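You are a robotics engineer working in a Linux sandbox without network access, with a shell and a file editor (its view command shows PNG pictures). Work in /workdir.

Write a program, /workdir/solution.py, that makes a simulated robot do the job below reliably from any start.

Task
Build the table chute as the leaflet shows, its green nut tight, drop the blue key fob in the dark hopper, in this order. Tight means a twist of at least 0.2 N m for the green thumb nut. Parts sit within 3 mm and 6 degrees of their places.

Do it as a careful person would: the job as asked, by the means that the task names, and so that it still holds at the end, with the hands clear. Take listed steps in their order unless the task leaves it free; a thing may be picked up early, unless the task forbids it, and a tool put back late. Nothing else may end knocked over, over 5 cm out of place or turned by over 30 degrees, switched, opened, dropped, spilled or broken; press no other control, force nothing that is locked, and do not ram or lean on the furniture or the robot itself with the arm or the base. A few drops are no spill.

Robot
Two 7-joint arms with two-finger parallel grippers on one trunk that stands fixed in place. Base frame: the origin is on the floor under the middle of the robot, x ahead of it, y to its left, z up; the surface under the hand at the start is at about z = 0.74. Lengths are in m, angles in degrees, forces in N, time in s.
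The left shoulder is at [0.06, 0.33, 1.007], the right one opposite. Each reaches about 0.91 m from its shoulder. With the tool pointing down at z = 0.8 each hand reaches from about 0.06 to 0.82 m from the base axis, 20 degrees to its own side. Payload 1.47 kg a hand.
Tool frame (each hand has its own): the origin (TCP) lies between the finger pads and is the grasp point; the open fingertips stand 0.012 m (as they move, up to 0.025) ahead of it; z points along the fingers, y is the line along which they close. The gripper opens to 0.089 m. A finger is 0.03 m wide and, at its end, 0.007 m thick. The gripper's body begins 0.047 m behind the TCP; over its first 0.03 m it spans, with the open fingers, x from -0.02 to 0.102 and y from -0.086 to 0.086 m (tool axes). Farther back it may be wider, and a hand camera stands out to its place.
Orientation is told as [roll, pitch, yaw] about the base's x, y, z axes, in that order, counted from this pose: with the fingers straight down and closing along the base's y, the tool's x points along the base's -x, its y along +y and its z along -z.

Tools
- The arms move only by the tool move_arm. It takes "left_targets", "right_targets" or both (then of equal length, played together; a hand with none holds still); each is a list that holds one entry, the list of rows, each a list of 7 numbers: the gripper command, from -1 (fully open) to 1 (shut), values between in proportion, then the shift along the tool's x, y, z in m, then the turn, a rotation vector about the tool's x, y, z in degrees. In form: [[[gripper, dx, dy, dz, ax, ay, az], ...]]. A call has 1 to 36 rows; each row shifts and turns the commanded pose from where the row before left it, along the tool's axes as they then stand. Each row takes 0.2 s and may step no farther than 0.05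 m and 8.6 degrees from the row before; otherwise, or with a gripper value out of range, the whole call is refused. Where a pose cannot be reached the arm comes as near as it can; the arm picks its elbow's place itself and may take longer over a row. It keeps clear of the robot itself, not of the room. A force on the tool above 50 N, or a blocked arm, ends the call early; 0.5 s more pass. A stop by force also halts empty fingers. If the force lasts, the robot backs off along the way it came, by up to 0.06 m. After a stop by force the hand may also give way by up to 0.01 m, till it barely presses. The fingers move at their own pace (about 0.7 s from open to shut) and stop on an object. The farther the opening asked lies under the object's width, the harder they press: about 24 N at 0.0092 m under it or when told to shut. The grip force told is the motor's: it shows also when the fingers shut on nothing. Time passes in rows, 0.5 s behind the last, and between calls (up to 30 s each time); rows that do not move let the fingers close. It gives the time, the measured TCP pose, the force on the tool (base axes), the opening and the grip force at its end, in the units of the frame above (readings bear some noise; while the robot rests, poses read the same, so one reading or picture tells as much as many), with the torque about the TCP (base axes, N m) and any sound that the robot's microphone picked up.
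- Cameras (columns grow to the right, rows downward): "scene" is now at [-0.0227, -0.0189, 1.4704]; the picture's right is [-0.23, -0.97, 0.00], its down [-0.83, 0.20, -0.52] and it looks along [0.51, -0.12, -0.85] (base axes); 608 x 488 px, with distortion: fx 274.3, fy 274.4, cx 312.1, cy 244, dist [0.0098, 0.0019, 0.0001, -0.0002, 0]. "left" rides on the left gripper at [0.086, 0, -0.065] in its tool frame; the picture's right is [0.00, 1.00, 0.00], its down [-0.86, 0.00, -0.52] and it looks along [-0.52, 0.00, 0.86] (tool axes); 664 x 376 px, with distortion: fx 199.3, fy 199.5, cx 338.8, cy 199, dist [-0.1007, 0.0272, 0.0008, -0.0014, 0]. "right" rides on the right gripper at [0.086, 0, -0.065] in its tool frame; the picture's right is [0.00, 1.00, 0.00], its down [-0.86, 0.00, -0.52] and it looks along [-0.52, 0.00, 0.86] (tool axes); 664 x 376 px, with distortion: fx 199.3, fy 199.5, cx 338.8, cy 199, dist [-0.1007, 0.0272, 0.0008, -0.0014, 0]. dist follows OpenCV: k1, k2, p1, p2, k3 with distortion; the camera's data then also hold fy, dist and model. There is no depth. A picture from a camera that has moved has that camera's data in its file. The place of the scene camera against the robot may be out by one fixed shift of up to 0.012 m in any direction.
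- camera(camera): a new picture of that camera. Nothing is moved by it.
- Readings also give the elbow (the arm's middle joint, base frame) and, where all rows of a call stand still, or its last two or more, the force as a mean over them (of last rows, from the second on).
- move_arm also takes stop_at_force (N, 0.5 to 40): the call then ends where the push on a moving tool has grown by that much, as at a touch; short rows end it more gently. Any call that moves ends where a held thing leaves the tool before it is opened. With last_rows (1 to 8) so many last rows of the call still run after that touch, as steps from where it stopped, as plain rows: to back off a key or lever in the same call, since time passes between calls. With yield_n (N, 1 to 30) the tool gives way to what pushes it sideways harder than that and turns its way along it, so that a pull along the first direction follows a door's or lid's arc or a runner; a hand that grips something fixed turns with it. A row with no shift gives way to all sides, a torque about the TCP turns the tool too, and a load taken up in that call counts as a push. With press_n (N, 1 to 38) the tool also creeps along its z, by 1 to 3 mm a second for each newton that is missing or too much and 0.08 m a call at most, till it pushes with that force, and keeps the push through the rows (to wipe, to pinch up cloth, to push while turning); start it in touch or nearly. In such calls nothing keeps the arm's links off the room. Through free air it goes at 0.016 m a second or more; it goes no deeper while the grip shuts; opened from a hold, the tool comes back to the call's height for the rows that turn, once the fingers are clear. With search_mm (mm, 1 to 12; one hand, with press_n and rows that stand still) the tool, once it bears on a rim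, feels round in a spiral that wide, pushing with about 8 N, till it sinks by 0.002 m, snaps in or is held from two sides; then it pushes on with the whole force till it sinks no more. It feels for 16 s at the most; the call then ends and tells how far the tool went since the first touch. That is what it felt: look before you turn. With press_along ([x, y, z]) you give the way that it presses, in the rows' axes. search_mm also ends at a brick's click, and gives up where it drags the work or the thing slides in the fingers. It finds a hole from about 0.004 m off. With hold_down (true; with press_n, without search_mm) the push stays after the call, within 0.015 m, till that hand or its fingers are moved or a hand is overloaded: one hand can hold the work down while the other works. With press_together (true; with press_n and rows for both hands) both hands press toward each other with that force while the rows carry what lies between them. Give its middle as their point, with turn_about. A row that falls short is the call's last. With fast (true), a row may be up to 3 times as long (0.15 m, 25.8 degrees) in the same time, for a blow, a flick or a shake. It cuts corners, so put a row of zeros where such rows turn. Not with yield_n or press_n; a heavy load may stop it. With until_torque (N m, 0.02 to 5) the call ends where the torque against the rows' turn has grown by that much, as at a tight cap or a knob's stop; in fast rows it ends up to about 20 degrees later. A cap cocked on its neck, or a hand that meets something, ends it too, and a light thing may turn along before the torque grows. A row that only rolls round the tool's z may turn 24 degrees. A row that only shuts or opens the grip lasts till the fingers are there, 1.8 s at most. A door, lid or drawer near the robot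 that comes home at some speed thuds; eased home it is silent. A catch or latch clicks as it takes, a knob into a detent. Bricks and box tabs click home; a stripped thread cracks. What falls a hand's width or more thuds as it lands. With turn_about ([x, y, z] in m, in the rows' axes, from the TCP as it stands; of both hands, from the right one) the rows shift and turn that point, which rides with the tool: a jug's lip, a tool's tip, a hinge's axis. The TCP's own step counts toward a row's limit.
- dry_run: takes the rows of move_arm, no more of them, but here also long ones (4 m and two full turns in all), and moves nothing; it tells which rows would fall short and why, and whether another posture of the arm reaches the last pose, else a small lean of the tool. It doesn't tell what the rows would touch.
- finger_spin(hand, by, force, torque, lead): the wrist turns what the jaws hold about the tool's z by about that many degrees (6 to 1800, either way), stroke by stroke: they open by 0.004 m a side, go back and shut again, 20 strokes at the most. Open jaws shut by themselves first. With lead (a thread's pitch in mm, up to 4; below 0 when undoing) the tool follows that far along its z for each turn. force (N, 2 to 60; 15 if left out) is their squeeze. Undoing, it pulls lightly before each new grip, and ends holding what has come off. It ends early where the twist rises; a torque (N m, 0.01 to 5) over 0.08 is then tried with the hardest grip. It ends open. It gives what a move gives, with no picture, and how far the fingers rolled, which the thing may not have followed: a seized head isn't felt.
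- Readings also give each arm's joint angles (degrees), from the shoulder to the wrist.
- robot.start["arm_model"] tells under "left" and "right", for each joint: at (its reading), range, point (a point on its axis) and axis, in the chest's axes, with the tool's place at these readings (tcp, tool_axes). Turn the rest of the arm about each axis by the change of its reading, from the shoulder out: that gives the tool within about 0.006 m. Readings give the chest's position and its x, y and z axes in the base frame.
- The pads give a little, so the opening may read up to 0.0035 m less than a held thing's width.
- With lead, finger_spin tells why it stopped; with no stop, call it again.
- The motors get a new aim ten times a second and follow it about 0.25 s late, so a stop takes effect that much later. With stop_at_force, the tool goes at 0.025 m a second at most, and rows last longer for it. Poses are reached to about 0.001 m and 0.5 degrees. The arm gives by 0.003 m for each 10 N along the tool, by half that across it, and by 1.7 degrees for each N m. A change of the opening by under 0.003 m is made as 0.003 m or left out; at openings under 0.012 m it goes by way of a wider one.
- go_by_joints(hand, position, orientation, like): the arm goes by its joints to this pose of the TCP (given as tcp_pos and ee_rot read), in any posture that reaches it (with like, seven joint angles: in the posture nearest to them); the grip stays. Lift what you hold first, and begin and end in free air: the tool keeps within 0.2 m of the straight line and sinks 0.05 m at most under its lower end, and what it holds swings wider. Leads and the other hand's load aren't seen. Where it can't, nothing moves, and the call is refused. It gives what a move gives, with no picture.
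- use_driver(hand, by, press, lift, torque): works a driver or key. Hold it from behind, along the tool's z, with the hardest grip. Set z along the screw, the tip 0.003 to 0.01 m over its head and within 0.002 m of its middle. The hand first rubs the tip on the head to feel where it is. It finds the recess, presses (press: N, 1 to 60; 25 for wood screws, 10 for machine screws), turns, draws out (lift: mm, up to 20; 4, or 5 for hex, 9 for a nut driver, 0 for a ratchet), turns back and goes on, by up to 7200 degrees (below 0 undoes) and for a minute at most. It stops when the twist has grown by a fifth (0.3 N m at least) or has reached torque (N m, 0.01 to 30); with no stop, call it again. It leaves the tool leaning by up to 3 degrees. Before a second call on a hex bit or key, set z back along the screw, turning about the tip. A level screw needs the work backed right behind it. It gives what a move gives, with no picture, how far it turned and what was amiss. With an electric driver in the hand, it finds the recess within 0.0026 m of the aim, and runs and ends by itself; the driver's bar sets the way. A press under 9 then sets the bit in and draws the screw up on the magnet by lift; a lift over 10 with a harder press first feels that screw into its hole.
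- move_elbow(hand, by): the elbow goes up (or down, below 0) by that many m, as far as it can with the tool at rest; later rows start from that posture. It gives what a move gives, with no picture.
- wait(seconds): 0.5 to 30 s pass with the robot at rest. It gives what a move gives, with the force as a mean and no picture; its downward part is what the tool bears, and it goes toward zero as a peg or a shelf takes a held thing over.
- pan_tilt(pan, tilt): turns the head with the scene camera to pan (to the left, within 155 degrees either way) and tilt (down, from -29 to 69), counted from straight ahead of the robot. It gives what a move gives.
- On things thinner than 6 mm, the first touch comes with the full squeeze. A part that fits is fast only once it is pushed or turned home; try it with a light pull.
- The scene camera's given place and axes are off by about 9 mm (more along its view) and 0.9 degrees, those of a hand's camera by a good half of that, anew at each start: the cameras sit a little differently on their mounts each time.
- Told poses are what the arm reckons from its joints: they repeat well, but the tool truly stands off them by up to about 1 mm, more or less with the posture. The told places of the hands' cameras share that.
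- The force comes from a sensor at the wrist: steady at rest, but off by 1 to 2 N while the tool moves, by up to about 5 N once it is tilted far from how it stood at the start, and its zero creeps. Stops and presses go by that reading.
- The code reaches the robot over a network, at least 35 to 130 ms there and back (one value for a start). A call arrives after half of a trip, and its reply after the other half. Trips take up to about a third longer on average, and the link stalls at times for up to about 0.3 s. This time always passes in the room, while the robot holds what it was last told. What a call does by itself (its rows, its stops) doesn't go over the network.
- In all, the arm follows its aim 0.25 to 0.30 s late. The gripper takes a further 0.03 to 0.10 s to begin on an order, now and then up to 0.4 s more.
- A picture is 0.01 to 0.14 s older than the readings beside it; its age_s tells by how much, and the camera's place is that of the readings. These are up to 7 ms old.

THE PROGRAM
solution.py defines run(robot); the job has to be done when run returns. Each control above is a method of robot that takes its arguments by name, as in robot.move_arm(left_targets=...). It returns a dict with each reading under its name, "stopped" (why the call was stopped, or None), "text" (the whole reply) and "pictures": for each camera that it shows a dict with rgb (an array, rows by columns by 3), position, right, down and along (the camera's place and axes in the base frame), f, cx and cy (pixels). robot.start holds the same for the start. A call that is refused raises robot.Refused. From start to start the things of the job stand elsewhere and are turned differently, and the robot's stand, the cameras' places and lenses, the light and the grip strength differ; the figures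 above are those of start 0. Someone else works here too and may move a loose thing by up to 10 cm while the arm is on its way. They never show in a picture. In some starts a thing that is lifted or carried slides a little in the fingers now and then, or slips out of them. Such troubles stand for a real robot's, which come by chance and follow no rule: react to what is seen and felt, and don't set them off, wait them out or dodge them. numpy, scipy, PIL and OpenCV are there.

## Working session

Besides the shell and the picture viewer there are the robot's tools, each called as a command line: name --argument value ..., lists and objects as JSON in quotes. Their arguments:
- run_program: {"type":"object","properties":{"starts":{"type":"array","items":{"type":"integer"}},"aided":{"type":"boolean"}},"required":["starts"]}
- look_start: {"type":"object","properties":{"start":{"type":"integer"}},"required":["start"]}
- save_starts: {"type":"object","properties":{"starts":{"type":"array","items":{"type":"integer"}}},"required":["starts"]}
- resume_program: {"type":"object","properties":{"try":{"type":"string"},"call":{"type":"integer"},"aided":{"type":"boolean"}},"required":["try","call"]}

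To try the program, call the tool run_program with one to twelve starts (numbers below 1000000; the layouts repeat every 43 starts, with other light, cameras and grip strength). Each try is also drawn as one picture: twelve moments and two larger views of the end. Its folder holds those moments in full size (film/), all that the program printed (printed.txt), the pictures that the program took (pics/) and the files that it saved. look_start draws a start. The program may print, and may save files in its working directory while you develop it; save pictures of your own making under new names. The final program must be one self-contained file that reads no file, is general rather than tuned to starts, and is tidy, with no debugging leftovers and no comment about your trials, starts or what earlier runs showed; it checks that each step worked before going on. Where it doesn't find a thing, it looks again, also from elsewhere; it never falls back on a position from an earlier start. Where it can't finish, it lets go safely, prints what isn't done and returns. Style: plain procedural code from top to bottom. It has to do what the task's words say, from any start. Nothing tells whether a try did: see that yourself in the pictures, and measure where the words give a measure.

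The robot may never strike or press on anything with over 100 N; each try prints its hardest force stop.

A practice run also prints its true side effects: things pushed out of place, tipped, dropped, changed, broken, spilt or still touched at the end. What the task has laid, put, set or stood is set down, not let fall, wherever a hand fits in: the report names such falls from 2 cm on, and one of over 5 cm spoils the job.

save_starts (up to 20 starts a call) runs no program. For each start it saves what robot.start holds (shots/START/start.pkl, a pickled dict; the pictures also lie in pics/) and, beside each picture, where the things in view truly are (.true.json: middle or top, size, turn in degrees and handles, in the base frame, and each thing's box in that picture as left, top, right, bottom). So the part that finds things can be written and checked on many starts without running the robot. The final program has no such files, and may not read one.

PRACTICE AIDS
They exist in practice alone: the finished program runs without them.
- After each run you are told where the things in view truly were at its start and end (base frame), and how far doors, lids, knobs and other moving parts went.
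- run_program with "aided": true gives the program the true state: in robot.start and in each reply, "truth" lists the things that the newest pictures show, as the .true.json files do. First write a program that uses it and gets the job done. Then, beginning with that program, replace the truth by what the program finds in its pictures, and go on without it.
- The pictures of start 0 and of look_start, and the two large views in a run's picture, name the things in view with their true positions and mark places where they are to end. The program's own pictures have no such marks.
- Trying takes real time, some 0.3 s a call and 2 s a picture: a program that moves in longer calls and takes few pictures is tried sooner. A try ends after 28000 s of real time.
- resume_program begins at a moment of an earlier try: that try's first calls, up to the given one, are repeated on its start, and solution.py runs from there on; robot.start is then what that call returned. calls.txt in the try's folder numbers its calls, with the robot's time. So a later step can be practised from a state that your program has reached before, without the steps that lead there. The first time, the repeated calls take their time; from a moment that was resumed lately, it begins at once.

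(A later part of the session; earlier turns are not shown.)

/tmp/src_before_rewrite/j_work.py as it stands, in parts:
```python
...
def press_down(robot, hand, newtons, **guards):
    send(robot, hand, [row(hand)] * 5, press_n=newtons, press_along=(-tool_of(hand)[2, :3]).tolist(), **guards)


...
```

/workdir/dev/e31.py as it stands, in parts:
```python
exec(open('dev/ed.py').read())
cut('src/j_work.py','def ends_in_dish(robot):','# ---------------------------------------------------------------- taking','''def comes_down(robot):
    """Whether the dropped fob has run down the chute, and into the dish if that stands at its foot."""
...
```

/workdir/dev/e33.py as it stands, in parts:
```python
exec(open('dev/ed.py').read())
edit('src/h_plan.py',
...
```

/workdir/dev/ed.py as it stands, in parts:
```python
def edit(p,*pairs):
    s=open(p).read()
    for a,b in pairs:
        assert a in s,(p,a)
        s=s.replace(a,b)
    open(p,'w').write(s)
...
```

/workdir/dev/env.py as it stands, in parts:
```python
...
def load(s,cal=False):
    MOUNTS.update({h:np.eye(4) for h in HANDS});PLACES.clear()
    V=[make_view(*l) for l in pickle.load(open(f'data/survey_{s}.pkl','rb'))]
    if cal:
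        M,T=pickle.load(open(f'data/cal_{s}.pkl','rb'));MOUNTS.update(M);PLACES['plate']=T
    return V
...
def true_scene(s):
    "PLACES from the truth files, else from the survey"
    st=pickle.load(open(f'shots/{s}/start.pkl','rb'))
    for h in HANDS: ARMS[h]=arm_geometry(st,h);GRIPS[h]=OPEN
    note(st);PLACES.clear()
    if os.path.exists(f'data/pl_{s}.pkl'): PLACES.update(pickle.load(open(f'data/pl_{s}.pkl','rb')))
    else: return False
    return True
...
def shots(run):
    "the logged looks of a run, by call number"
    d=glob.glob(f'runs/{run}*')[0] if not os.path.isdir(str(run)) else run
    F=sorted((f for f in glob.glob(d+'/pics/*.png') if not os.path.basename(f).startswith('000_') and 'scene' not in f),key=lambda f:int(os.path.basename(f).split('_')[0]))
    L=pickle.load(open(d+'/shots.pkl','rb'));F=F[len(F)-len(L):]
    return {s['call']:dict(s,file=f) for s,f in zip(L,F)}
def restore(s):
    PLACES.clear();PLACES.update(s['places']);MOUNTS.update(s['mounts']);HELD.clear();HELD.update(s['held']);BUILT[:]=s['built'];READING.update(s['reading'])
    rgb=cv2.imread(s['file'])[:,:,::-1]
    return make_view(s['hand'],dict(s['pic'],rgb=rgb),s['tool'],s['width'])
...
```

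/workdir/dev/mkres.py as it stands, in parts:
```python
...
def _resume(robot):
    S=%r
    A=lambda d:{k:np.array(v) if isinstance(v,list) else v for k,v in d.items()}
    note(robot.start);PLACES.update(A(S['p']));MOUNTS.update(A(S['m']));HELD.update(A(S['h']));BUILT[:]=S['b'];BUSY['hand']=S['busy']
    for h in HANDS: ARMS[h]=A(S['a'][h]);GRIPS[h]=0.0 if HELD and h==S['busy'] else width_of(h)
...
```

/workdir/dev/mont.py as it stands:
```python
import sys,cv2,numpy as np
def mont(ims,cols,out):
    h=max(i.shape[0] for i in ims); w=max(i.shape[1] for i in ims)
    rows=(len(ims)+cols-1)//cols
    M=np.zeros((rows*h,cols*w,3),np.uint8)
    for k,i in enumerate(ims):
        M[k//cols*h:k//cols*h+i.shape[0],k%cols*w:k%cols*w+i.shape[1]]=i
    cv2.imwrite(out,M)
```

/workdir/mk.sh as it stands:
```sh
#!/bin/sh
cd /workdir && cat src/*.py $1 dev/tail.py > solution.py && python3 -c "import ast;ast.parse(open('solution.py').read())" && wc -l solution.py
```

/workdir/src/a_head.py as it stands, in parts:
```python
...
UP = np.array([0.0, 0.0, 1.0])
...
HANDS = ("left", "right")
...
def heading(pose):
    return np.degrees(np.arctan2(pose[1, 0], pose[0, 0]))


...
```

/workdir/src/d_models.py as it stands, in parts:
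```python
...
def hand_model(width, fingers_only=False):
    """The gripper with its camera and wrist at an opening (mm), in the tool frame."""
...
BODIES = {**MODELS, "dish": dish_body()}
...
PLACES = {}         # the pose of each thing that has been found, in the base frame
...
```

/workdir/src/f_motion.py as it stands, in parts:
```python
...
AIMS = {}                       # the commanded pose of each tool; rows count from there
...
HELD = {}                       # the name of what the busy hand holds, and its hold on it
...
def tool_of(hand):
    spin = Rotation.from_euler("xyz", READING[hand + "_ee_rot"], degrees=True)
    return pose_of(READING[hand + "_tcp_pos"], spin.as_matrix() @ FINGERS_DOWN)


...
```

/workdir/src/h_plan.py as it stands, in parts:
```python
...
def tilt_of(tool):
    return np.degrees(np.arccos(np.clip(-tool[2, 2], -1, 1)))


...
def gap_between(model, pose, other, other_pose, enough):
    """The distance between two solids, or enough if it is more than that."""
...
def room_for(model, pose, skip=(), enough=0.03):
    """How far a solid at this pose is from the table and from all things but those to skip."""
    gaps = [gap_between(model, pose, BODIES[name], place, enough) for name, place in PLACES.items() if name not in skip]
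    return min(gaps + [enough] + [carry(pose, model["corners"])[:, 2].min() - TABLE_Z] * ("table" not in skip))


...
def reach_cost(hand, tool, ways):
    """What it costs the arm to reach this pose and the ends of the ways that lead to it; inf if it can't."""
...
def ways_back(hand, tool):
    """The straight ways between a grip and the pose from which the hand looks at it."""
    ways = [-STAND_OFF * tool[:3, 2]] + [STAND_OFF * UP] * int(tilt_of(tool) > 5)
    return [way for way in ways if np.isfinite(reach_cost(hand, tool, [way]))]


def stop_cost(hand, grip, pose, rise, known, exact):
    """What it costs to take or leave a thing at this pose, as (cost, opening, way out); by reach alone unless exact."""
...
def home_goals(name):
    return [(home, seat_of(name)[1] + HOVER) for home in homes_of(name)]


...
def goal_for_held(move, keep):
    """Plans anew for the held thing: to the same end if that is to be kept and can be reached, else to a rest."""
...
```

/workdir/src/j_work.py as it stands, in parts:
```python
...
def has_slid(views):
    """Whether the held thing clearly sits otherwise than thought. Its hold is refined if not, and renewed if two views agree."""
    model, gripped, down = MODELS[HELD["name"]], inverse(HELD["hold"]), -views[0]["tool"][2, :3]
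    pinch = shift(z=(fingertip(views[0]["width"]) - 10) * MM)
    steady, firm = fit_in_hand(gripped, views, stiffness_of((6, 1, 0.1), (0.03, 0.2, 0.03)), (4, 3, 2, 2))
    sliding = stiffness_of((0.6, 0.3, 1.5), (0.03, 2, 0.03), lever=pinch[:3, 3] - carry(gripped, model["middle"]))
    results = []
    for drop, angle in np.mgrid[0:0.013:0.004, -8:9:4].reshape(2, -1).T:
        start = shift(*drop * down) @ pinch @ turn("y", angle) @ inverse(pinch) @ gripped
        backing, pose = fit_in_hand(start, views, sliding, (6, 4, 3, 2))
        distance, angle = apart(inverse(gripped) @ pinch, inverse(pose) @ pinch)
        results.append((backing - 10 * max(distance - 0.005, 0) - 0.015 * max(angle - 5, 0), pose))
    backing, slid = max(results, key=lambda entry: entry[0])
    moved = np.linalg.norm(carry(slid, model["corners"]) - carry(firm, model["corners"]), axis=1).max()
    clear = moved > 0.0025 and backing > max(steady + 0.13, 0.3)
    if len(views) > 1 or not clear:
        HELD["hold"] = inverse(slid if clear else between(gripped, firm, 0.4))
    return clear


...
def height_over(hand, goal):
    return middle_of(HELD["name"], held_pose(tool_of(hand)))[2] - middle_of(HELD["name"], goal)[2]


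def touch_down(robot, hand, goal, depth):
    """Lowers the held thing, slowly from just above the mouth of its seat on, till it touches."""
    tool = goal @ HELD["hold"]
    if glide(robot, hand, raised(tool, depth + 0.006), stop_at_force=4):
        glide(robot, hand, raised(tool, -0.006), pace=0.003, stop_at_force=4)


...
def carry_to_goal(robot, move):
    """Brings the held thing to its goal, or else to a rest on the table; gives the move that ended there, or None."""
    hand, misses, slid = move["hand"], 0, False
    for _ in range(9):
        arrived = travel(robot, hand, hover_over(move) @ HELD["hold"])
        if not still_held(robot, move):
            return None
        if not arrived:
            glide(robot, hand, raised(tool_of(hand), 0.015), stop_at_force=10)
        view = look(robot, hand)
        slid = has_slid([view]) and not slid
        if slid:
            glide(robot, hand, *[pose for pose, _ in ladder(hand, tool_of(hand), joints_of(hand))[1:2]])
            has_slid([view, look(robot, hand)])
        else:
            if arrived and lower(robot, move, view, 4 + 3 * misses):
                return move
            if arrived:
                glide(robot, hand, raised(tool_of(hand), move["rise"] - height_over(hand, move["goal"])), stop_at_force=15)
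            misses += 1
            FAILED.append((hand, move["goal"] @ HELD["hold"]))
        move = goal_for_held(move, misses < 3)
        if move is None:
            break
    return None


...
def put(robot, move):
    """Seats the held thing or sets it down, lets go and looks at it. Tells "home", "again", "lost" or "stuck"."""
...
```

```bash
cd /workdir; cat > dev/t42.py <<'EOF'
import pickle,numpy as np
A=pickle.load(open('data/slid.pkl','rb'))
for n in sorted({a[2] for a in A}):
    s=np.array([a[3] for a in A if a[2]==n]);print(n,len(s),np.percentile(s,[0,5,15,50,90]).round(2), 't%.1f'%np.mean([a[5] for a in A if a[2]==n]))
for d,c,n,steady,R,t in A:
    near=R[(R[:,0]<0.013)&(np.abs(R[:,1])<9)]
    pen=lambda R:R[:,2]-10*np.maximum(R[:,3]-0.005,0)-0.015*np.maximum(R[:,4]-5,0)
    a=near[pen(near).argmax()];b=R[R[:,2].argmax()]
    clear=a[6]>0.0025 and pen(near).max()>max(steady+0.13,0.3)
    ref=max(steady,a[2] if clear else 0)
    if b[2]>ref+0.08 and (b[3]>0.008 or b[4]>9) or ref<0.25:
        print(d[5:],c,n,'steady %.2f'%steady,'clear' if clear else '-','near %.2f %.0fmm %.0f'%(a[2],a[3]*1000,a[4]),'| wide %.2f %.0fmm %.0fdeg area %.0f'%(b[2],b[3]*1000,b[4],b[5]))
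EOF
python3 dev/t42.py
```

```text
fob 44 [-0.2  -0.1   0.05  0.2   0.41] t0.6
guard 66 [0.18 0.48 0.57 0.71 0.82] t0.8
high section 47 [0.33 0.35 0.42 0.53 0.65] t1.5
hopper 54 [0.1  0.13 0.26 0.4  0.58] t1.5
low section 55 [0.18 0.21 0.33 0.49 0.61] t1.3
medium pillar 45 [0.49 0.61 0.64 0.7  0.79] t0.8
medium section 52 [0.24 0.28 0.33 0.47 0.56] t1.3
nut 46 [0.3  0.35 0.42 0.53 0.62] t0.6
short pillar 60 [0.44 0.49 0.54 0.66 0.75] t0.6
sign 71 [0.07 0.24 0.36 0.47 0.62] t0.6
tall pillar 44 [0.52 0.6  0.71 0.76 0.82] t1.1
029_start1009 434 fob steady 0.15 - near 0.18 1mm 3 | wide 0.32 13mm 32deg area 27
029_start1008 466 fob steady -0.06 - near -0.01 4mm 4 | wide 0.15 0mm 16deg area 263
029_start1007 380 fob steady -0.08 - near 0.03 1mm 9 | wide 0.21 23mm 33deg area 0
029_start1006 497 fob steady 0.11 - near 0.10 2mm 9 | wide 0.16 0mm 24deg area 241
029_start1005 424 fob steady 0.46 - near 0.45 1mm 8 | wide 0.59 2mm 31deg area 280
029_start1004 198 low section steady 0.22 - near 0.24 1mm 0 | wide 0.56 25mm 2deg area 53
029_start1004 252 low section steady 0.23 - near 0.22 1mm 1 | wide 0.56 25mm 1deg area 54
029_start1004 306 low section steady 0.21 - near 0.23 1mm 1 | wide 0.56 25mm 2deg area 62
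029_start1004 364 low section steady 0.22 - near 0.22 5mm 2 | wide 0.70 25mm 0deg area 65
029_start1004 367 low section steady 0.18 - near 0.21 5mm 2 | wide 0.52 24mm 1deg area 79
029_start1004 376 low section steady 0.22 - near 0.22 4mm 2 | wide 0.68 24mm 0deg area 75
029_start1004 381 low section steady 0.22 - near 0.25 5mm 1 | wide 0.70 27mm 0deg area 31
029_start1004 387 low section steady 0.20 - near 0.22 5mm 2 | wide 0.67 28mm 0deg area 23
029_start1003 59 short pillar steady 0.64 - near 0.83 6mm 9 | wide 0.86 2mm 9deg area 483
029_start1003 513 fob steady 0.21 - near 0.13 0mm 4 | wide 0.16 25mm 31deg area 0
029_start1002 233 hopper steady 0.33 - near 0.34 1mm 0 | wide 0.42 8mm 36deg area 120
029_start1001 515 fob steady -0.10 - near -0.15 4mm 4 | wide -0.04 2mm 23deg area 211
029_start1000 230 hopper steady 0.23 - near 0.62 1mm 0 | wide 0.62 1mm 0deg area 207
029_start1000 424 fob steady 0.18 - near 0.01 3mm 5 | wide 0.18 15mm 33deg area 10
024_start85 411 fob steady 0.20 - near 0.22 0mm 0 | wide 0.22 0mm 0deg area 341
024_start83 650 fob steady 0.08 - near 0.07 0mm 5 | wide 0.27 0mm 32deg area 341
024_start82 357 fob steady 0.41 - near 0.35 2mm 0 | wide 0.67 1mm 32deg area 320
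024_start81 543 fob steady 0.05 - near 0.10 1mm 5 | wide 0.22 1mm 33deg area 361
024_start80 224 hopper steady 0.24 - near 0.29 0mm 5 | wide 0.29 1mm 6deg area 258
024_start80 482 fob steady 0.20 - near 0.26 1mm 6 | wide 0.30 2mm 23deg area 262
024_start79 507 fob steady 0.19 - near 0.23 1mm 8 | wide 0.23 1mm 8deg area 324
024_start110 621 fob steady -0.20 - near -0.15 1mm 4 | wide -0.15 1mm 4deg area 353
023_start77 265 hopper steady 0.26 - near 0.38 1mm 3 | wide 0.41 0mm 32deg area 365
023_start76 359 fob steady 0.15 - near 0.13 2mm 3 | wide 0.27 7mm 33deg area 148
023_start75 251 hopper steady 0.38 - near 0.39 4mm 3 | wide 0.46 3mm 16deg area 150
023_start75 522 fob steady -0.19 - near -0.16 1mm 0 | wide -0.09 1mm 24deg area 232
023_start74 401 fob steady 0.20 - near 0.16 1mm 4 | wide 0.25 1mm 24deg area 361
023_start73 226 nut steady 0.32 - near 0.45 2mm 5 | wide 0.53 11mm 10deg area 3
023_start73 494 fob steady 0.22 - near 0.05 1mm 0 | wide 0.17 2mm 25deg area 393
023_start72 453 fob steady 0.18 - near 0.01 2mm 9 | wide 0.15 7mm 25deg area 80
023_start71 422 fob steady 0.04 - near 0.11 2mm 4 | wide 0.32 23mm 31deg area 0
023_start70 385 fob steady 0.04 - near 0.17 4mm 1 | wide 0.17 3mm 9deg area 155
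023_start70 502 fob steady 0.21 - near 0.23 2mm 4 | wide 0.35 5mm 25deg area 179
023_start69 527 fob steady 0.17 - near 0.08 1mm 4 | wide 0.18 0mm 24deg area 331
023_start68 493 fob steady 0.24 - near 0.27 2mm 5 | wide 0.34 3mm 22deg area 258
023_start67 241 sign steady 0.59 - near 0.75 13mm 4 | wide 0.75 13mm 4deg area 0
022_start65 452 fob steady 0.12 - near 0.04 1mm 4 | wide 0.10 2mm 16deg area 275
022_start64 522 fob steady 0.24 - near 0.11 3mm 5 | wide 0.11 3mm 5deg area 159
022_start63 78 short pillar steady 0.48 - near 0.54 0mm 4 | wide 0.58 9mm 7deg area 545
022_start63 498 fob steady 0.23 - near 0.24 2mm 1 | wide 0.24 2mm 1deg area 304
022_start62 466 fob steady 0.18 - near 0.17 7mm 1 | wide 0.19 1mm 16deg area 266
022_start61 374 fob steady 0.11 - near 0.00 5mm 1 | wide 0.05 9mm 31deg area 104
022_start60 447 fob steady 0.21 - near 0.27 0mm 10 | wide 0.27 0mm 10deg area 248
022_start58 343 sign steady 0.45 - near 0.60 3mm 1 | wide 0.63 1mm 16deg area 85
022_start58 517 fob steady 0.22 - near 0.09 2mm 8 | wide 0.28 3mm 31deg area 0
022_start57 82 short pillar steady 0.71 - near 0.70 0mm 1 | wide 0.81 4mm 12deg area 527
022_start57 92 short pillar steady 0.75 - near 0.70 1mm 1 | wide 0.85 3mm 11deg area 517
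022_start57 504 fob steady 0.27 - near 0.27 2mm 4 | wide 0.40 6mm 32deg area 174
022_start56 400 fob steady 0.16 - near 0.13 1mm 0 | wide 0.26 1mm 24deg area 337
022_start55 477 fob steady 0.14 - near 0.05 0mm 4 | wide 0.12 8mm 16deg area 64
```

```bash
cd /workdir; cat > dev/t43.py <<'EOF'
import pickle,numpy as np
A=pickle.load(open('data/slid.pkl','rb'))
for d,c,n,steady,R,t in A:
    near=R[(R[:,0]<0.013)&(np.abs(R[:,1])<9)]
    pen=lambda R:R[:,2]-10*np.maximum(R[:,3]-0.005,0)-0.015*np.maximum(R[:,4]-5,0)
    pen2=lambda R:R[:,2]-np.clip(10*(R[:,3]-0.005),0,0.1)-0.015*np.maximum(R[:,4]-5,0)-(R[:,5]==0)
    W=R[(np.abs(R[:,1])<9)]
    a=near[pen(near).argmax()];b=W[pen2(W).argmax()]
    clear=a[6]>0.0025 and pen(near).max()>max(steady+0.13,0.3)
    clear2=b[6]>0.0025 and pen2(W).max()>max(steady+0.13,0.3)
    if clear!=clear2 or clear and abs(a[3]-b[3])>0.001 or b[3]>0.01 and pen2(W).max()>max(steady,0.2):
        print(d[5:],c,n,'steady %.2f'%steady,clear,'near %.2f %.0fmm %.0f'%(a[2],a[3]*1000,a[4]),clear2,'| wide %.2f %.0fmm %.0fdeg area %.0f'%(b[2],b[3]*1000,b[4],b[5]))
EOF
python3 dev/t43.py; ls view data | head -80; ls dev
```

```text
029_start1004 198 low section steady 0.22 False near 0.24 1mm 0 True | wide 0.56 25mm 2deg area 53
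029_start1004 252 low section steady 0.23 False near 0.22 1mm 1 True | wide 0.56 25mm 1deg area 54
029_start1004 306 low section steady 0.21 False near 0.23 1mm 1 True | wide 0.56 25mm 2deg area 62
029_start1004 364 low section steady 0.22 False near 0.22 5mm 2 True | wide 0.70 25mm 0deg area 65
029_start1004 367 low section steady 0.18 False near 0.21 5mm 2 True | wide 0.52 24mm 1deg area 79
029_start1004 376 low section steady 0.22 False near 0.22 4mm 2 True | wide 0.68 24mm 0deg area 75
029_start1004 381 low section steady 0.22 False near 0.25 5mm 1 True | wide 0.70 27mm 0deg area 31
029_start1004 387 low section steady 0.20 False near 0.22 5mm 2 True | wide 0.67 28mm 0deg area 23
029_start1003 190 medium section steady 0.24 True near 0.48 16mm 0 True | wide 0.48 16mm 0deg area 299
029_start1003 192 medium section steady 0.25 True near 0.56 16mm 0 True | wide 0.56 16mm 0deg area 280
029_start1000 224 hopper steady 0.16 True near 0.59 2mm 3 True | wide 0.33 5mm 2deg area 97
022_start63 230 hopper steady 0.10 True near 0.53 3mm 3 False | wide 0.28 2mm 4deg area 161
022_start60 202 hopper steady 0.13 True near 0.59 2mm 3 False | wide 0.30 3mm 3deg area 145
022_start56 157 medium section steady 0.29 True near 0.50 4mm 3 False | wide 0.37 3mm 1deg area 684
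022_start56 159 medium section steady 0.34 True near 0.56 4mm 3 False | wide 0.36 2mm 5deg area 687
data:
ba_010_start0.pkl
ba_010_start1.pkl
ba_010_start2.pkl
ba_010_start3.pkl
ba_011_start10.pkl
ba_011_start15.pkl
ba_011_start2.pkl
ba_011_start5.pkl
ba_011_start6.pkl
ba_011_start8.pkl
cal_0.pkl
cal_010_start0.pkl
cal_010_start1.pkl
cal_010_start2.pkl
cal_010_start3.pkl
cal_011_start10.pkl
cal_011_start15.pkl
cal_011_start2.pkl
cal_011_start5.pkl
cal_011_start6.pkl
cal_011_start8.pkl
cal_11.pkl
cal_14.pkl
cal_17.pkl
cal_22.pkl
cal_23.pkl
cal_30.pkl
cal_32.pkl
cal_38.pkl
cal_4.pkl
cal_7.pkl
cal_9.pkl
heldlooks.pkl
pl_0.pkl
pl_1.pkl
pl_10.pkl
pl_11.pkl
pl_12.pkl
pl_13.pkl
pl_14.pkl
pl_15.pkl
pl_16.pkl
pl_17.pkl
pl_18.pkl
pl_19.pkl
pl_2.pkl
pl_20.pkl
pl_21.pkl
pl_22.pkl
pl_23.pkl
pl_24.pkl
pl_25.pkl
pl_26.pkl
pl_27.pkl
pl_28.pkl
pl_29.pkl
pl_3.pkl
pl_30.pkl
pl_31.pkl
pl_32.pkl
pl_33.pkl
pl_34.pkl
pl_35.pkl
pl_36.pkl
pl_37.pkl
pl_38.pkl
pl_39.pkl
pl_4.pkl
pl_40.pkl
pl_41.pkl
pl_42.pkl
pl_5.pkl
pl_6.pkl
pl_7.pkl
pl_8.pkl
pl_9.pkl
slid.pkl
survey_0.pkl
survey_11.pkl
L.sh
P2.pkl
P3.pkl
P4.pkl
aim.py
ba.py
bounce.py
c1.py
c2.py
c3.py
c4.py
c5.py
cam.py
dish.py
drops.py
e31.py
e32.py
e33.py
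ed.py
env.py
f1.py
f2.py
f3.py
fob.py
h1.py
h2.py
h3.py
k1.py
kin0.py
lf.py
m1.py
m2.py
m3.py
m4.py
m5.py
m6.py
map.py
mem.py
mk_true.py
mkres.py
mont.py
nut.py
nut2.py
p1.py
p2.py
p3.py
p4.py
plates.pkl
q.py
q2.py
r1.py
r2.py
r3.py
s1.py
s2.py
s3.py
shape.py
shapes.py
sum.py
t1.py
t10.py
t11.py
t12.py
t13.py
t14.py
t15.py
t16.py
t17.py
t18.py
t19.py
t2.py
t20.py
t21.py
t22.py
t23.py
t24.py
t25.py
t26.py
t3.py
t4.py
t40.py
t41.py
t42.py
t43.py
t5.py
t6.py
t7.py
t8.py
t9.py
tab.py
tail.py
v1.py
v2.py
v3.py
v4.py
v5.py
v6.py
x1.py
x2.py
x3.py
x4.py
xlib.py
```

look_start --start 1005

```text
time: 0.0
left_tcp_pos: [0.3752, 0.113, 1.1375]
left_ee_rot: [0.0, 0.0, 0.1]
left_force: [0.0, 0.0, 0.0]
left_moment: [0.0, 0.0, 0.0]
left_grip_width: 0.0889
left_grip_force: 0.1
left_joint angles: [51.0, -17.4, -13.1, 106.1, -3.9, 90.9, -141.5]
left_elbow: [0.0449, 0.3679, 1.3021]
right_tcp_pos: [0.3625, -0.2873, 1.0962]
right_ee_rot: [0.1, -0.1, 0.0]
right_force: [0.0, 0.0, 0.0]
right_moment: [0.0, 0.0, 0.0]
right_grip_width: 0.0889
right_grip_force: 0.0
right_joint angles: [73.2, -49.9, -38.6, 123.6, -28.8, 98.0, -138.5]
right_elbow: [0.034, -0.529, 1.227]
chest position: [0.0, 0.0, 1.0069]
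chest axes: [[1.0, 0.0004, 0.0], [-0.0004, 1.0, 0.0], [0.0, 0.0, 1.0]]
head pan, tilt: [-2.2, 60.1]
pictures: runs/030_start1005/pics/000_scene.png, runs/030_start1005/pics/000_right.png, runs/030_start1005/pics/000_left.png
```

```bash
cd /workdir; sed -i 's/-(R\[:,5\]==0)//' dev/t43.py; python3 dev/t43.py; cat dev/lf.py; ls view
```

```text
029_start1004 198 low section steady 0.22 False near 0.24 1mm 0 True | wide 0.56 25mm 2deg area 53
029_start1004 252 low section steady 0.23 False near 0.22 1mm 1 True | wide 0.56 25mm 1deg area 54
029_start1004 306 low section steady 0.21 False near 0.23 1mm 1 True | wide 0.56 25mm 2deg area 62
029_start1004 364 low section steady 0.22 False near 0.22 5mm 2 True | wide 0.70 25mm 0deg area 65
029_start1004 367 low section steady 0.18 False near 0.21 5mm 2 True | wide 0.52 24mm 1deg area 79
029_start1004 376 low section steady 0.22 False near 0.22 4mm 2 True | wide 0.68 24mm 0deg area 75
029_start1004 381 low section steady 0.22 False near 0.25 5mm 1 True | wide 0.70 27mm 0deg area 31
029_start1004 387 low section steady 0.20 False near 0.22 5mm 2 True | wide 0.67 28mm 0deg area 23
029_start1003 190 medium section steady 0.24 True near 0.48 16mm 0 True | wide 0.48 16mm 0deg area 299
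029_start1003 192 medium section steady 0.25 True near 0.56 16mm 0 True | wide 0.56 16mm 0deg area 280
023_start67 241 sign steady 0.59 False near 0.75 13mm 4 False | wide 0.75 13mm 4deg area 0
exec(open("dev/env.py").read())
ims=[cv2.resize(cv2.imread(f'runs/004_start4/pics/{k}_right.png')[::-1,::-1][:,60:600],None,fx=1.5,fy=1.5,interpolation=cv2.INTER_CUBIC) for k in ('004','013','015','017')]
cv2.imwrite('view/a.png',np.vstack([np.hstack(ims[:2]),np.hstack(ims[2:])]))
a.png
b.png
b1.png
b2.png
b3.png
b4.png
l004.png
l015.png
m0.png
m1.png
```

View /workdir/runs/030_start1005/pics/000_scene.png

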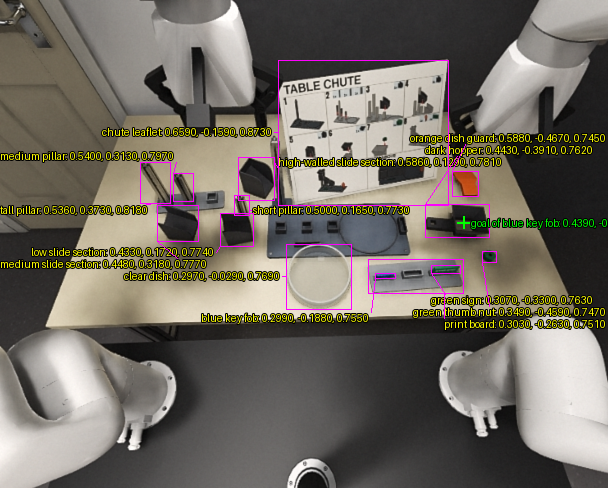

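```bash
cd /workdir; python3 dev/lf.py
```

```text
(no output)
```

View /workdir/view/a.png

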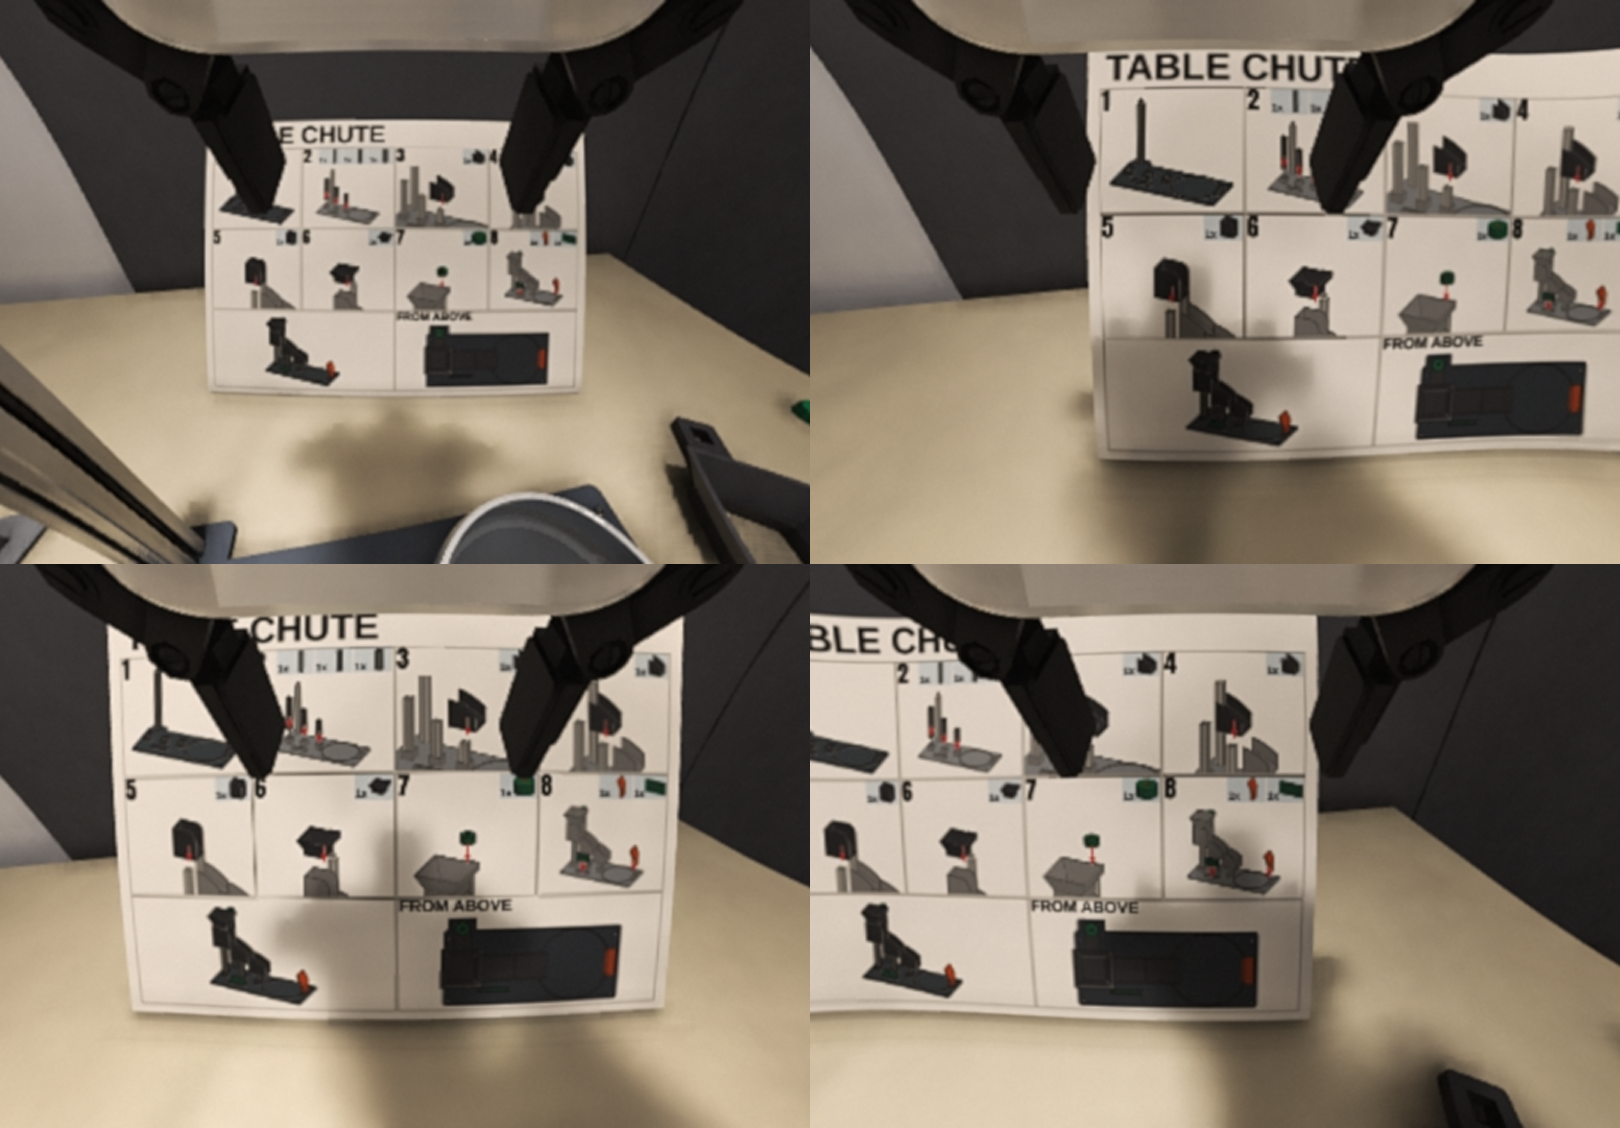

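```bash
cd /workdir; cat > dev/e34.py <<'EOF'
exec(open('dev/ed.py').read())
edit('src/j_work.py',
('np.mgrid[0:0.013:0.004, -8:9:4]','np.mgrid[0:0.037:0.004, -8:9:4]'),
('backing - 10 * max(distance - 0.005, 0) - 0.015','backing - np.clip(10 * (distance - 0.005), 0, 0.1) - 0.015'),
('''    touch_down(robot, hand, goal, depth)
    if height_over(hand, goal) > 0.003:
        press_down(robot, hand, 7)
''','''    touch_down(robot, hand, goal, depth)
    if height_over(hand, goal) > depth + 0.009:
        return False
    if height_over(hand, goal) > 0.003:
        press_down(robot, hand, 7)
'''),
('''        move = goal_for_held(move, misses < 3)
        if move is None:
            break
''','''        move = misses < 5 and goal_for_held(move, misses < 3)
        if not move:
            break
'''))
EOF
python3 dev/e34.py; ./mk.sh; cat dev/mkres.py; cat dev/drops.py; sed -n 190,200p runs/029_start1004/calls.txt | cut -c1-150
```

```text
2234 solution.py
"mkres.py RUN SHOTCALL BODY : builds solution.py with the state of that logged look, for resume_program"
import sys,pickle,base64,subprocess
exec(open('dev/env.py').read())
run,call,body=sys.argv[1],int(sys.argv[2]),sys.argv[3]
s=[x for x in pickle.load(open(f'runs/{run}/shots.pkl','rb')) if x['call']<=call][-1]
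st=pickle.load(open('shots/%d/start.pkl'%(int(run.split('start')[1].split('_')[0])%43),'rb'))
L=lambda d:{k:np.asarray(v).tolist() if isinstance(v,np.ndarray) else v for k,v in d.items()}
state=dict(p=L(s['places']),m=L(s['mounts']),h=L(s['held']),b=s['built'],busy=s['hand'],a={h:L(arm_geometry(st,h)) for h in HANDS})
open('/tmp/res.py','w').write('''
def _resume(robot):
    S=%r
    A=lambda d:{k:np.array(v) if isinstance(v,list) else v for k,v in d.items()}
    note(robot.start);PLACES.update(A(S['p']));MOUNTS.update(A(S['m']));HELD.update(A(S['h']));BUILT[:]=S['b'];BUSY['hand']=S['busy']
    for h in HANDS: ARMS[h]=A(S['a'][h]);GRIPS[h]=0.0 if HELD and h==S['busy'] else width_of(h)
'''%state+open(body).read())
subprocess.run(['./mk.sh','/tmp/res.py'])


# ---- development: drop each part once, and go on after a failure where that makes sense
_DROPPED = []
_put0 = put
def put(robot, move):
    name, hand = move["name"], move["hand"]
    if name in _DROPPED or name not in _DROP_NAMES: return _put0(robot, move)
    _DROPPED.append(name)
    rng = np.random.default_rng(int(READING["time"] * 100))
    start = AIMS[hand]
    for _ in range(20):
        way = turn("z", rng.normal(0, 50))[:3, :3] @ unit((move["goal"] - held_pose(start))[:3, 3] * (1, 1, 0)) * rng.uniform(0.005, 0.035)
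        up = rng.uniform(0.02, 0.033)
        poses = [shift(*(way * max(k - 1, 0) + UP * up * min(k, 3.5))) @ start for k in range(7)]
        joints = [best_posture(ARMS[hand], p, joints_of(hand))[0] for p in poses]
        if all(j is not None for j in joints) and min(room_at(hand, p, j) for p, j in list(zip(poses, joints))[2:]) > 0.012: break
    else:
        poses = [raised(start, 0.012 * k) for k in range(7)]
    rows = [row(hand, to_step(inverse(a) @ b)) for a, b in zip(poses, poses[1:])]
    for r in rows[3:]: r[0] = float(1 - 2 * min(move["width"] + 14, OPEN) / OPEN)
    _log("INJECT", name)
    send(robot, hand, rows)
    AIMS[hand] = tool_of(hand)
    return _put0(robot, move) if still_held(robot, move) else "lost"

def run(robot):
    note(robot.start)
    for hand in HANDS:
        ARMS[hand], AIMS[hand] = arm_geometry(robot.start, hand), tool_of(hand)
        GRIPS[hand], MOUNTS[hand] = OPEN, np.eye(4)
    take_stock(robot)
    needs = {**PILLAR_UNDER, "nut": "hopper", "fob": "hopper"}
    for name in ORDER:
        if name in needs and needs[name] not in BUILT: continue
        if build(robot, name): BUILT.append(name)
        else: print("FAILED", name); _log("#FAILED", name)
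    park(robot, BUSY["hand"])
_DROP_NAMES = ORDER
190 440.1 s move_arm
191 440.9 s move_arm
192 442.6 s move_arm
193 444.6 s go_by_joints
194 446.2 s move_arm
195 448.6 s move_arm
196 449.4 s move_arm
197 449.5 s camera
198 450.9 s move_arm
199 452.6 s move_arm
200 453.8 s move_arm
```

```bash
cd /workdir; cat > /tmp/body.py <<'EOF'
def run(robot):
    _resume(robot)
    for h in HANDS: AIMS[h] = tool_of(h)
    move = goal_for_held({"name": "low section", "hand": "left", "home": True, "width": 55.6, "flaw": 0, "hold": HELD["hold"]}, True)
    print(put(robot, move))
EOF
python3 dev/mkres.py 029_start1004 198 /tmp/body.py
```

```text
2245 solution.py
```

resume_program --try "029_start1004" --call 197

```text
start 1004: the program ran to its end; ended at 478 s after 16 calls; force stops 0; side effects: none; picture: runs/031_start1004/film.png
truly, at the start (base frame, m): short pillar middle [0.511, -0.079, 0.781], turned 168.0 degrees; low slide section middle [0.516, 0.137, 0.774], turned -93.0 degrees; medium pillar middle [0.614, 0.147, 0.797], turned -81.0 degrees; medium slide section middle [0.443, 0.245, 0.777], turned -80.0 degrees; tall pillar middle [0.604, 0.206, 0.818], turned -81.0 degrees; high-walled slide section middle [0.422, 0.098, 0.781], turned 66.0 degrees; dark hopper middle [0.546, -0.444, 0.762], turned 101.0 degrees; green sign middle [0.384, -0.445, 0.763], turned -90.0 degrees; orange dish guard middle [0.457, -0.57, 0.745], turned -33.0 degrees; green thumb nut middle [0.637, -0.539, 0.747], turned -145.0 degrees; blue key fob middle [0.385, -0.302, 0.755], turned -90.0 degrees; dark hopper top [0.574, -0.439, 0.754], turned 101.0 degrees; clear dish middle [0.395, -0.126, 0.769], turned -6.0 degrees
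truly, at the end (base frame, m): short pillar middle [0.54, -0.171, 0.781], turned -180.0 degrees; low slide section middle [0.577, 0.334, 0.774], turned -45.0 degrees; medium pillar middle [0.54, -0.104, 0.799], turned -90.0 degrees; medium slide section middle [0.443, 0.245, 0.777], turned -80.0 degrees; tall pillar middle [0.54, -0.037, 0.82], turned 0.0 degrees; high-walled slide section middle [0.422, 0.098, 0.781], turned 66.0 degrees; dark hopper middle [0.546, -0.444, 0.762], turned 101.0 degrees; green sign middle [0.384, -0.445, 0.763], turned -90.0 degrees; orange dish guard middle [0.457, -0.57, 0.745], turned -33.0 degrees; green thumb nut middle [0.637, -0.539, 0.747], turned -145.0 degrees; blue key fob middle [0.385, -0.302, 0.755], turned -90.0 degrees; dark hopper top [0.574, -0.439, 0.754], turned 101.0 degrees; pillar board middle [0.613, 0.147, 0.751], turned -81.0 degrees; print board middle [0.385, -0.377, 0.751], turned -90.0 degrees
again
```

```bash
cd /workdir; cut -c1-180 runs/031_start1004/dev.txt
```

```text
   0  450.6  = goal_for_held dict  
   0  450.6  put  dict
   1  450.6    .go_by_joints l   dt1.2 dq6 off0 [ 540. -173.  918.] F [-0.1 -0.3 -0.5]  w56.0   
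   2  451.8    .move_arm l 2 {'stop_at_force': 6}  [ 540.1 -173.1  881. ] F [0.3 0.1 2.7]  w56.0   
   3  454.2    .move_arm l 1   [ 540.2 -173.1  880.9] F [0.  0.5 3.1]  w56.0   
   4  455.0    .look left 
   4  455.0    = has_slid True  
   5  455.0    .move_arm l 2   [ 540.7 -173.3  920.3] F [-0.1 -0.2 -1. ]  w56.0   
   6  457.1    .look left 
   6  457.1    = has_slid True  held[-0.1 -0.3 26.9  0.  -4.5  0. ] cpu2
   6  457.1    = goal_for_held dict  
   7  457.1    .move_arm l 7   [ 462.4  -90.9 1113.7] F [0. 0. 0.]  w56.0   
   8  461.2    .go_by_joints l   dt2.6 dq51 off1 [578.6 332.5 879.4] F [ 0.  -0.3 -0.2]  w56.0   
   9  463.8    .move_arm l 2 {'stop_at_force': 6}  [579.  332.1 839.5] F [ 0.2 -0.2 -0.1]  w56.0   
  10  467.0    .move_arm l 1   [579.  332.  839.4] F [ 0.5 -0.3 -0.2]  w56.0   
  11  467.8    .look left 
  11  467.8    = has_slid False  held[-0.   0.3  0.   0.   0.   0. ] 
  12  467.8    .move_arm l 2 {'stop_at_force': 4}  [578.1 332.4 829.3] F [ 0.1 -0.4 -0.1]  w56.0   
  13  470.0    .move_arm l 7 {'stop_at_force': 4}  [578.7 332.2 820.1] F [-0.1 -0.4  0.5]  w56.0 row 6: touch  
  14  471.8    .move_arm l 2   [578.8 332.2 820.1] F [-0.2 -0.4  0.3]  w56.0   
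  15  472.8    .move_arm l 1   [578.8 332.2 820.1] F [ 0.  -0.6  0.3]  w76.0   
  16  473.8    .move_arm l 3 {'stop_at_force': 8}  [582.6 327.7 900.4] F [ 0.  -0.3 -0.2]  w76.0   
  16  477.8  = put again  cpu4
```

```bash
cd /workdir; cat > dev/t44.py <<'EOF'
exec(open('dev/env.py').read())
true_scene(1004%43)
S=shots('031_start1004');v=restore(S[11]);n='low section';hand='left'
g={"name":n,"width":55.6,"flaw":0,"hold":HELD['hold']}
for goal,rise in home_goals(n):
    tool=goal@g['hold'];print(tool[:3,3],tilt_of(tool),heading(tool),reach_cost(hand,tool,[rise*UP]),ways_back(hand,tool))
    print(room_for(hand_model(55.6),tool,[n]),{k:round(gap_between(hand_model(55.6),tool,BODIES[k],p,0.03),4) for k,p in PLACES.items()})
    print(stop_cost(hand,g,goal,rise,{},True))
EOF
python3 dev/t44.py
```

```text
[ 0.54 -0.18  0.88] 4.49800160639094 89.91987506299691 inf []
0.03 {'plate': 0.03, 'leaflet': 0.03, 'print board': 0.03, 'fob': 0.03, 'sign': 0.03, 'pillar board': 0.03, 'guard': 0.03, 'nut': 0.03, 'hopper': 0.03, 'high section': 0.03, 'medium section': 0.03, 'dish': 0.03, 'short pillar': 0.03, 'medium pillar': 0.03, 'tall pillar': 0.03}
(np.float64(inf), None, None)
```

```bash
cd /workdir; ./mk.sh
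```

```text
2234 solution.py
```

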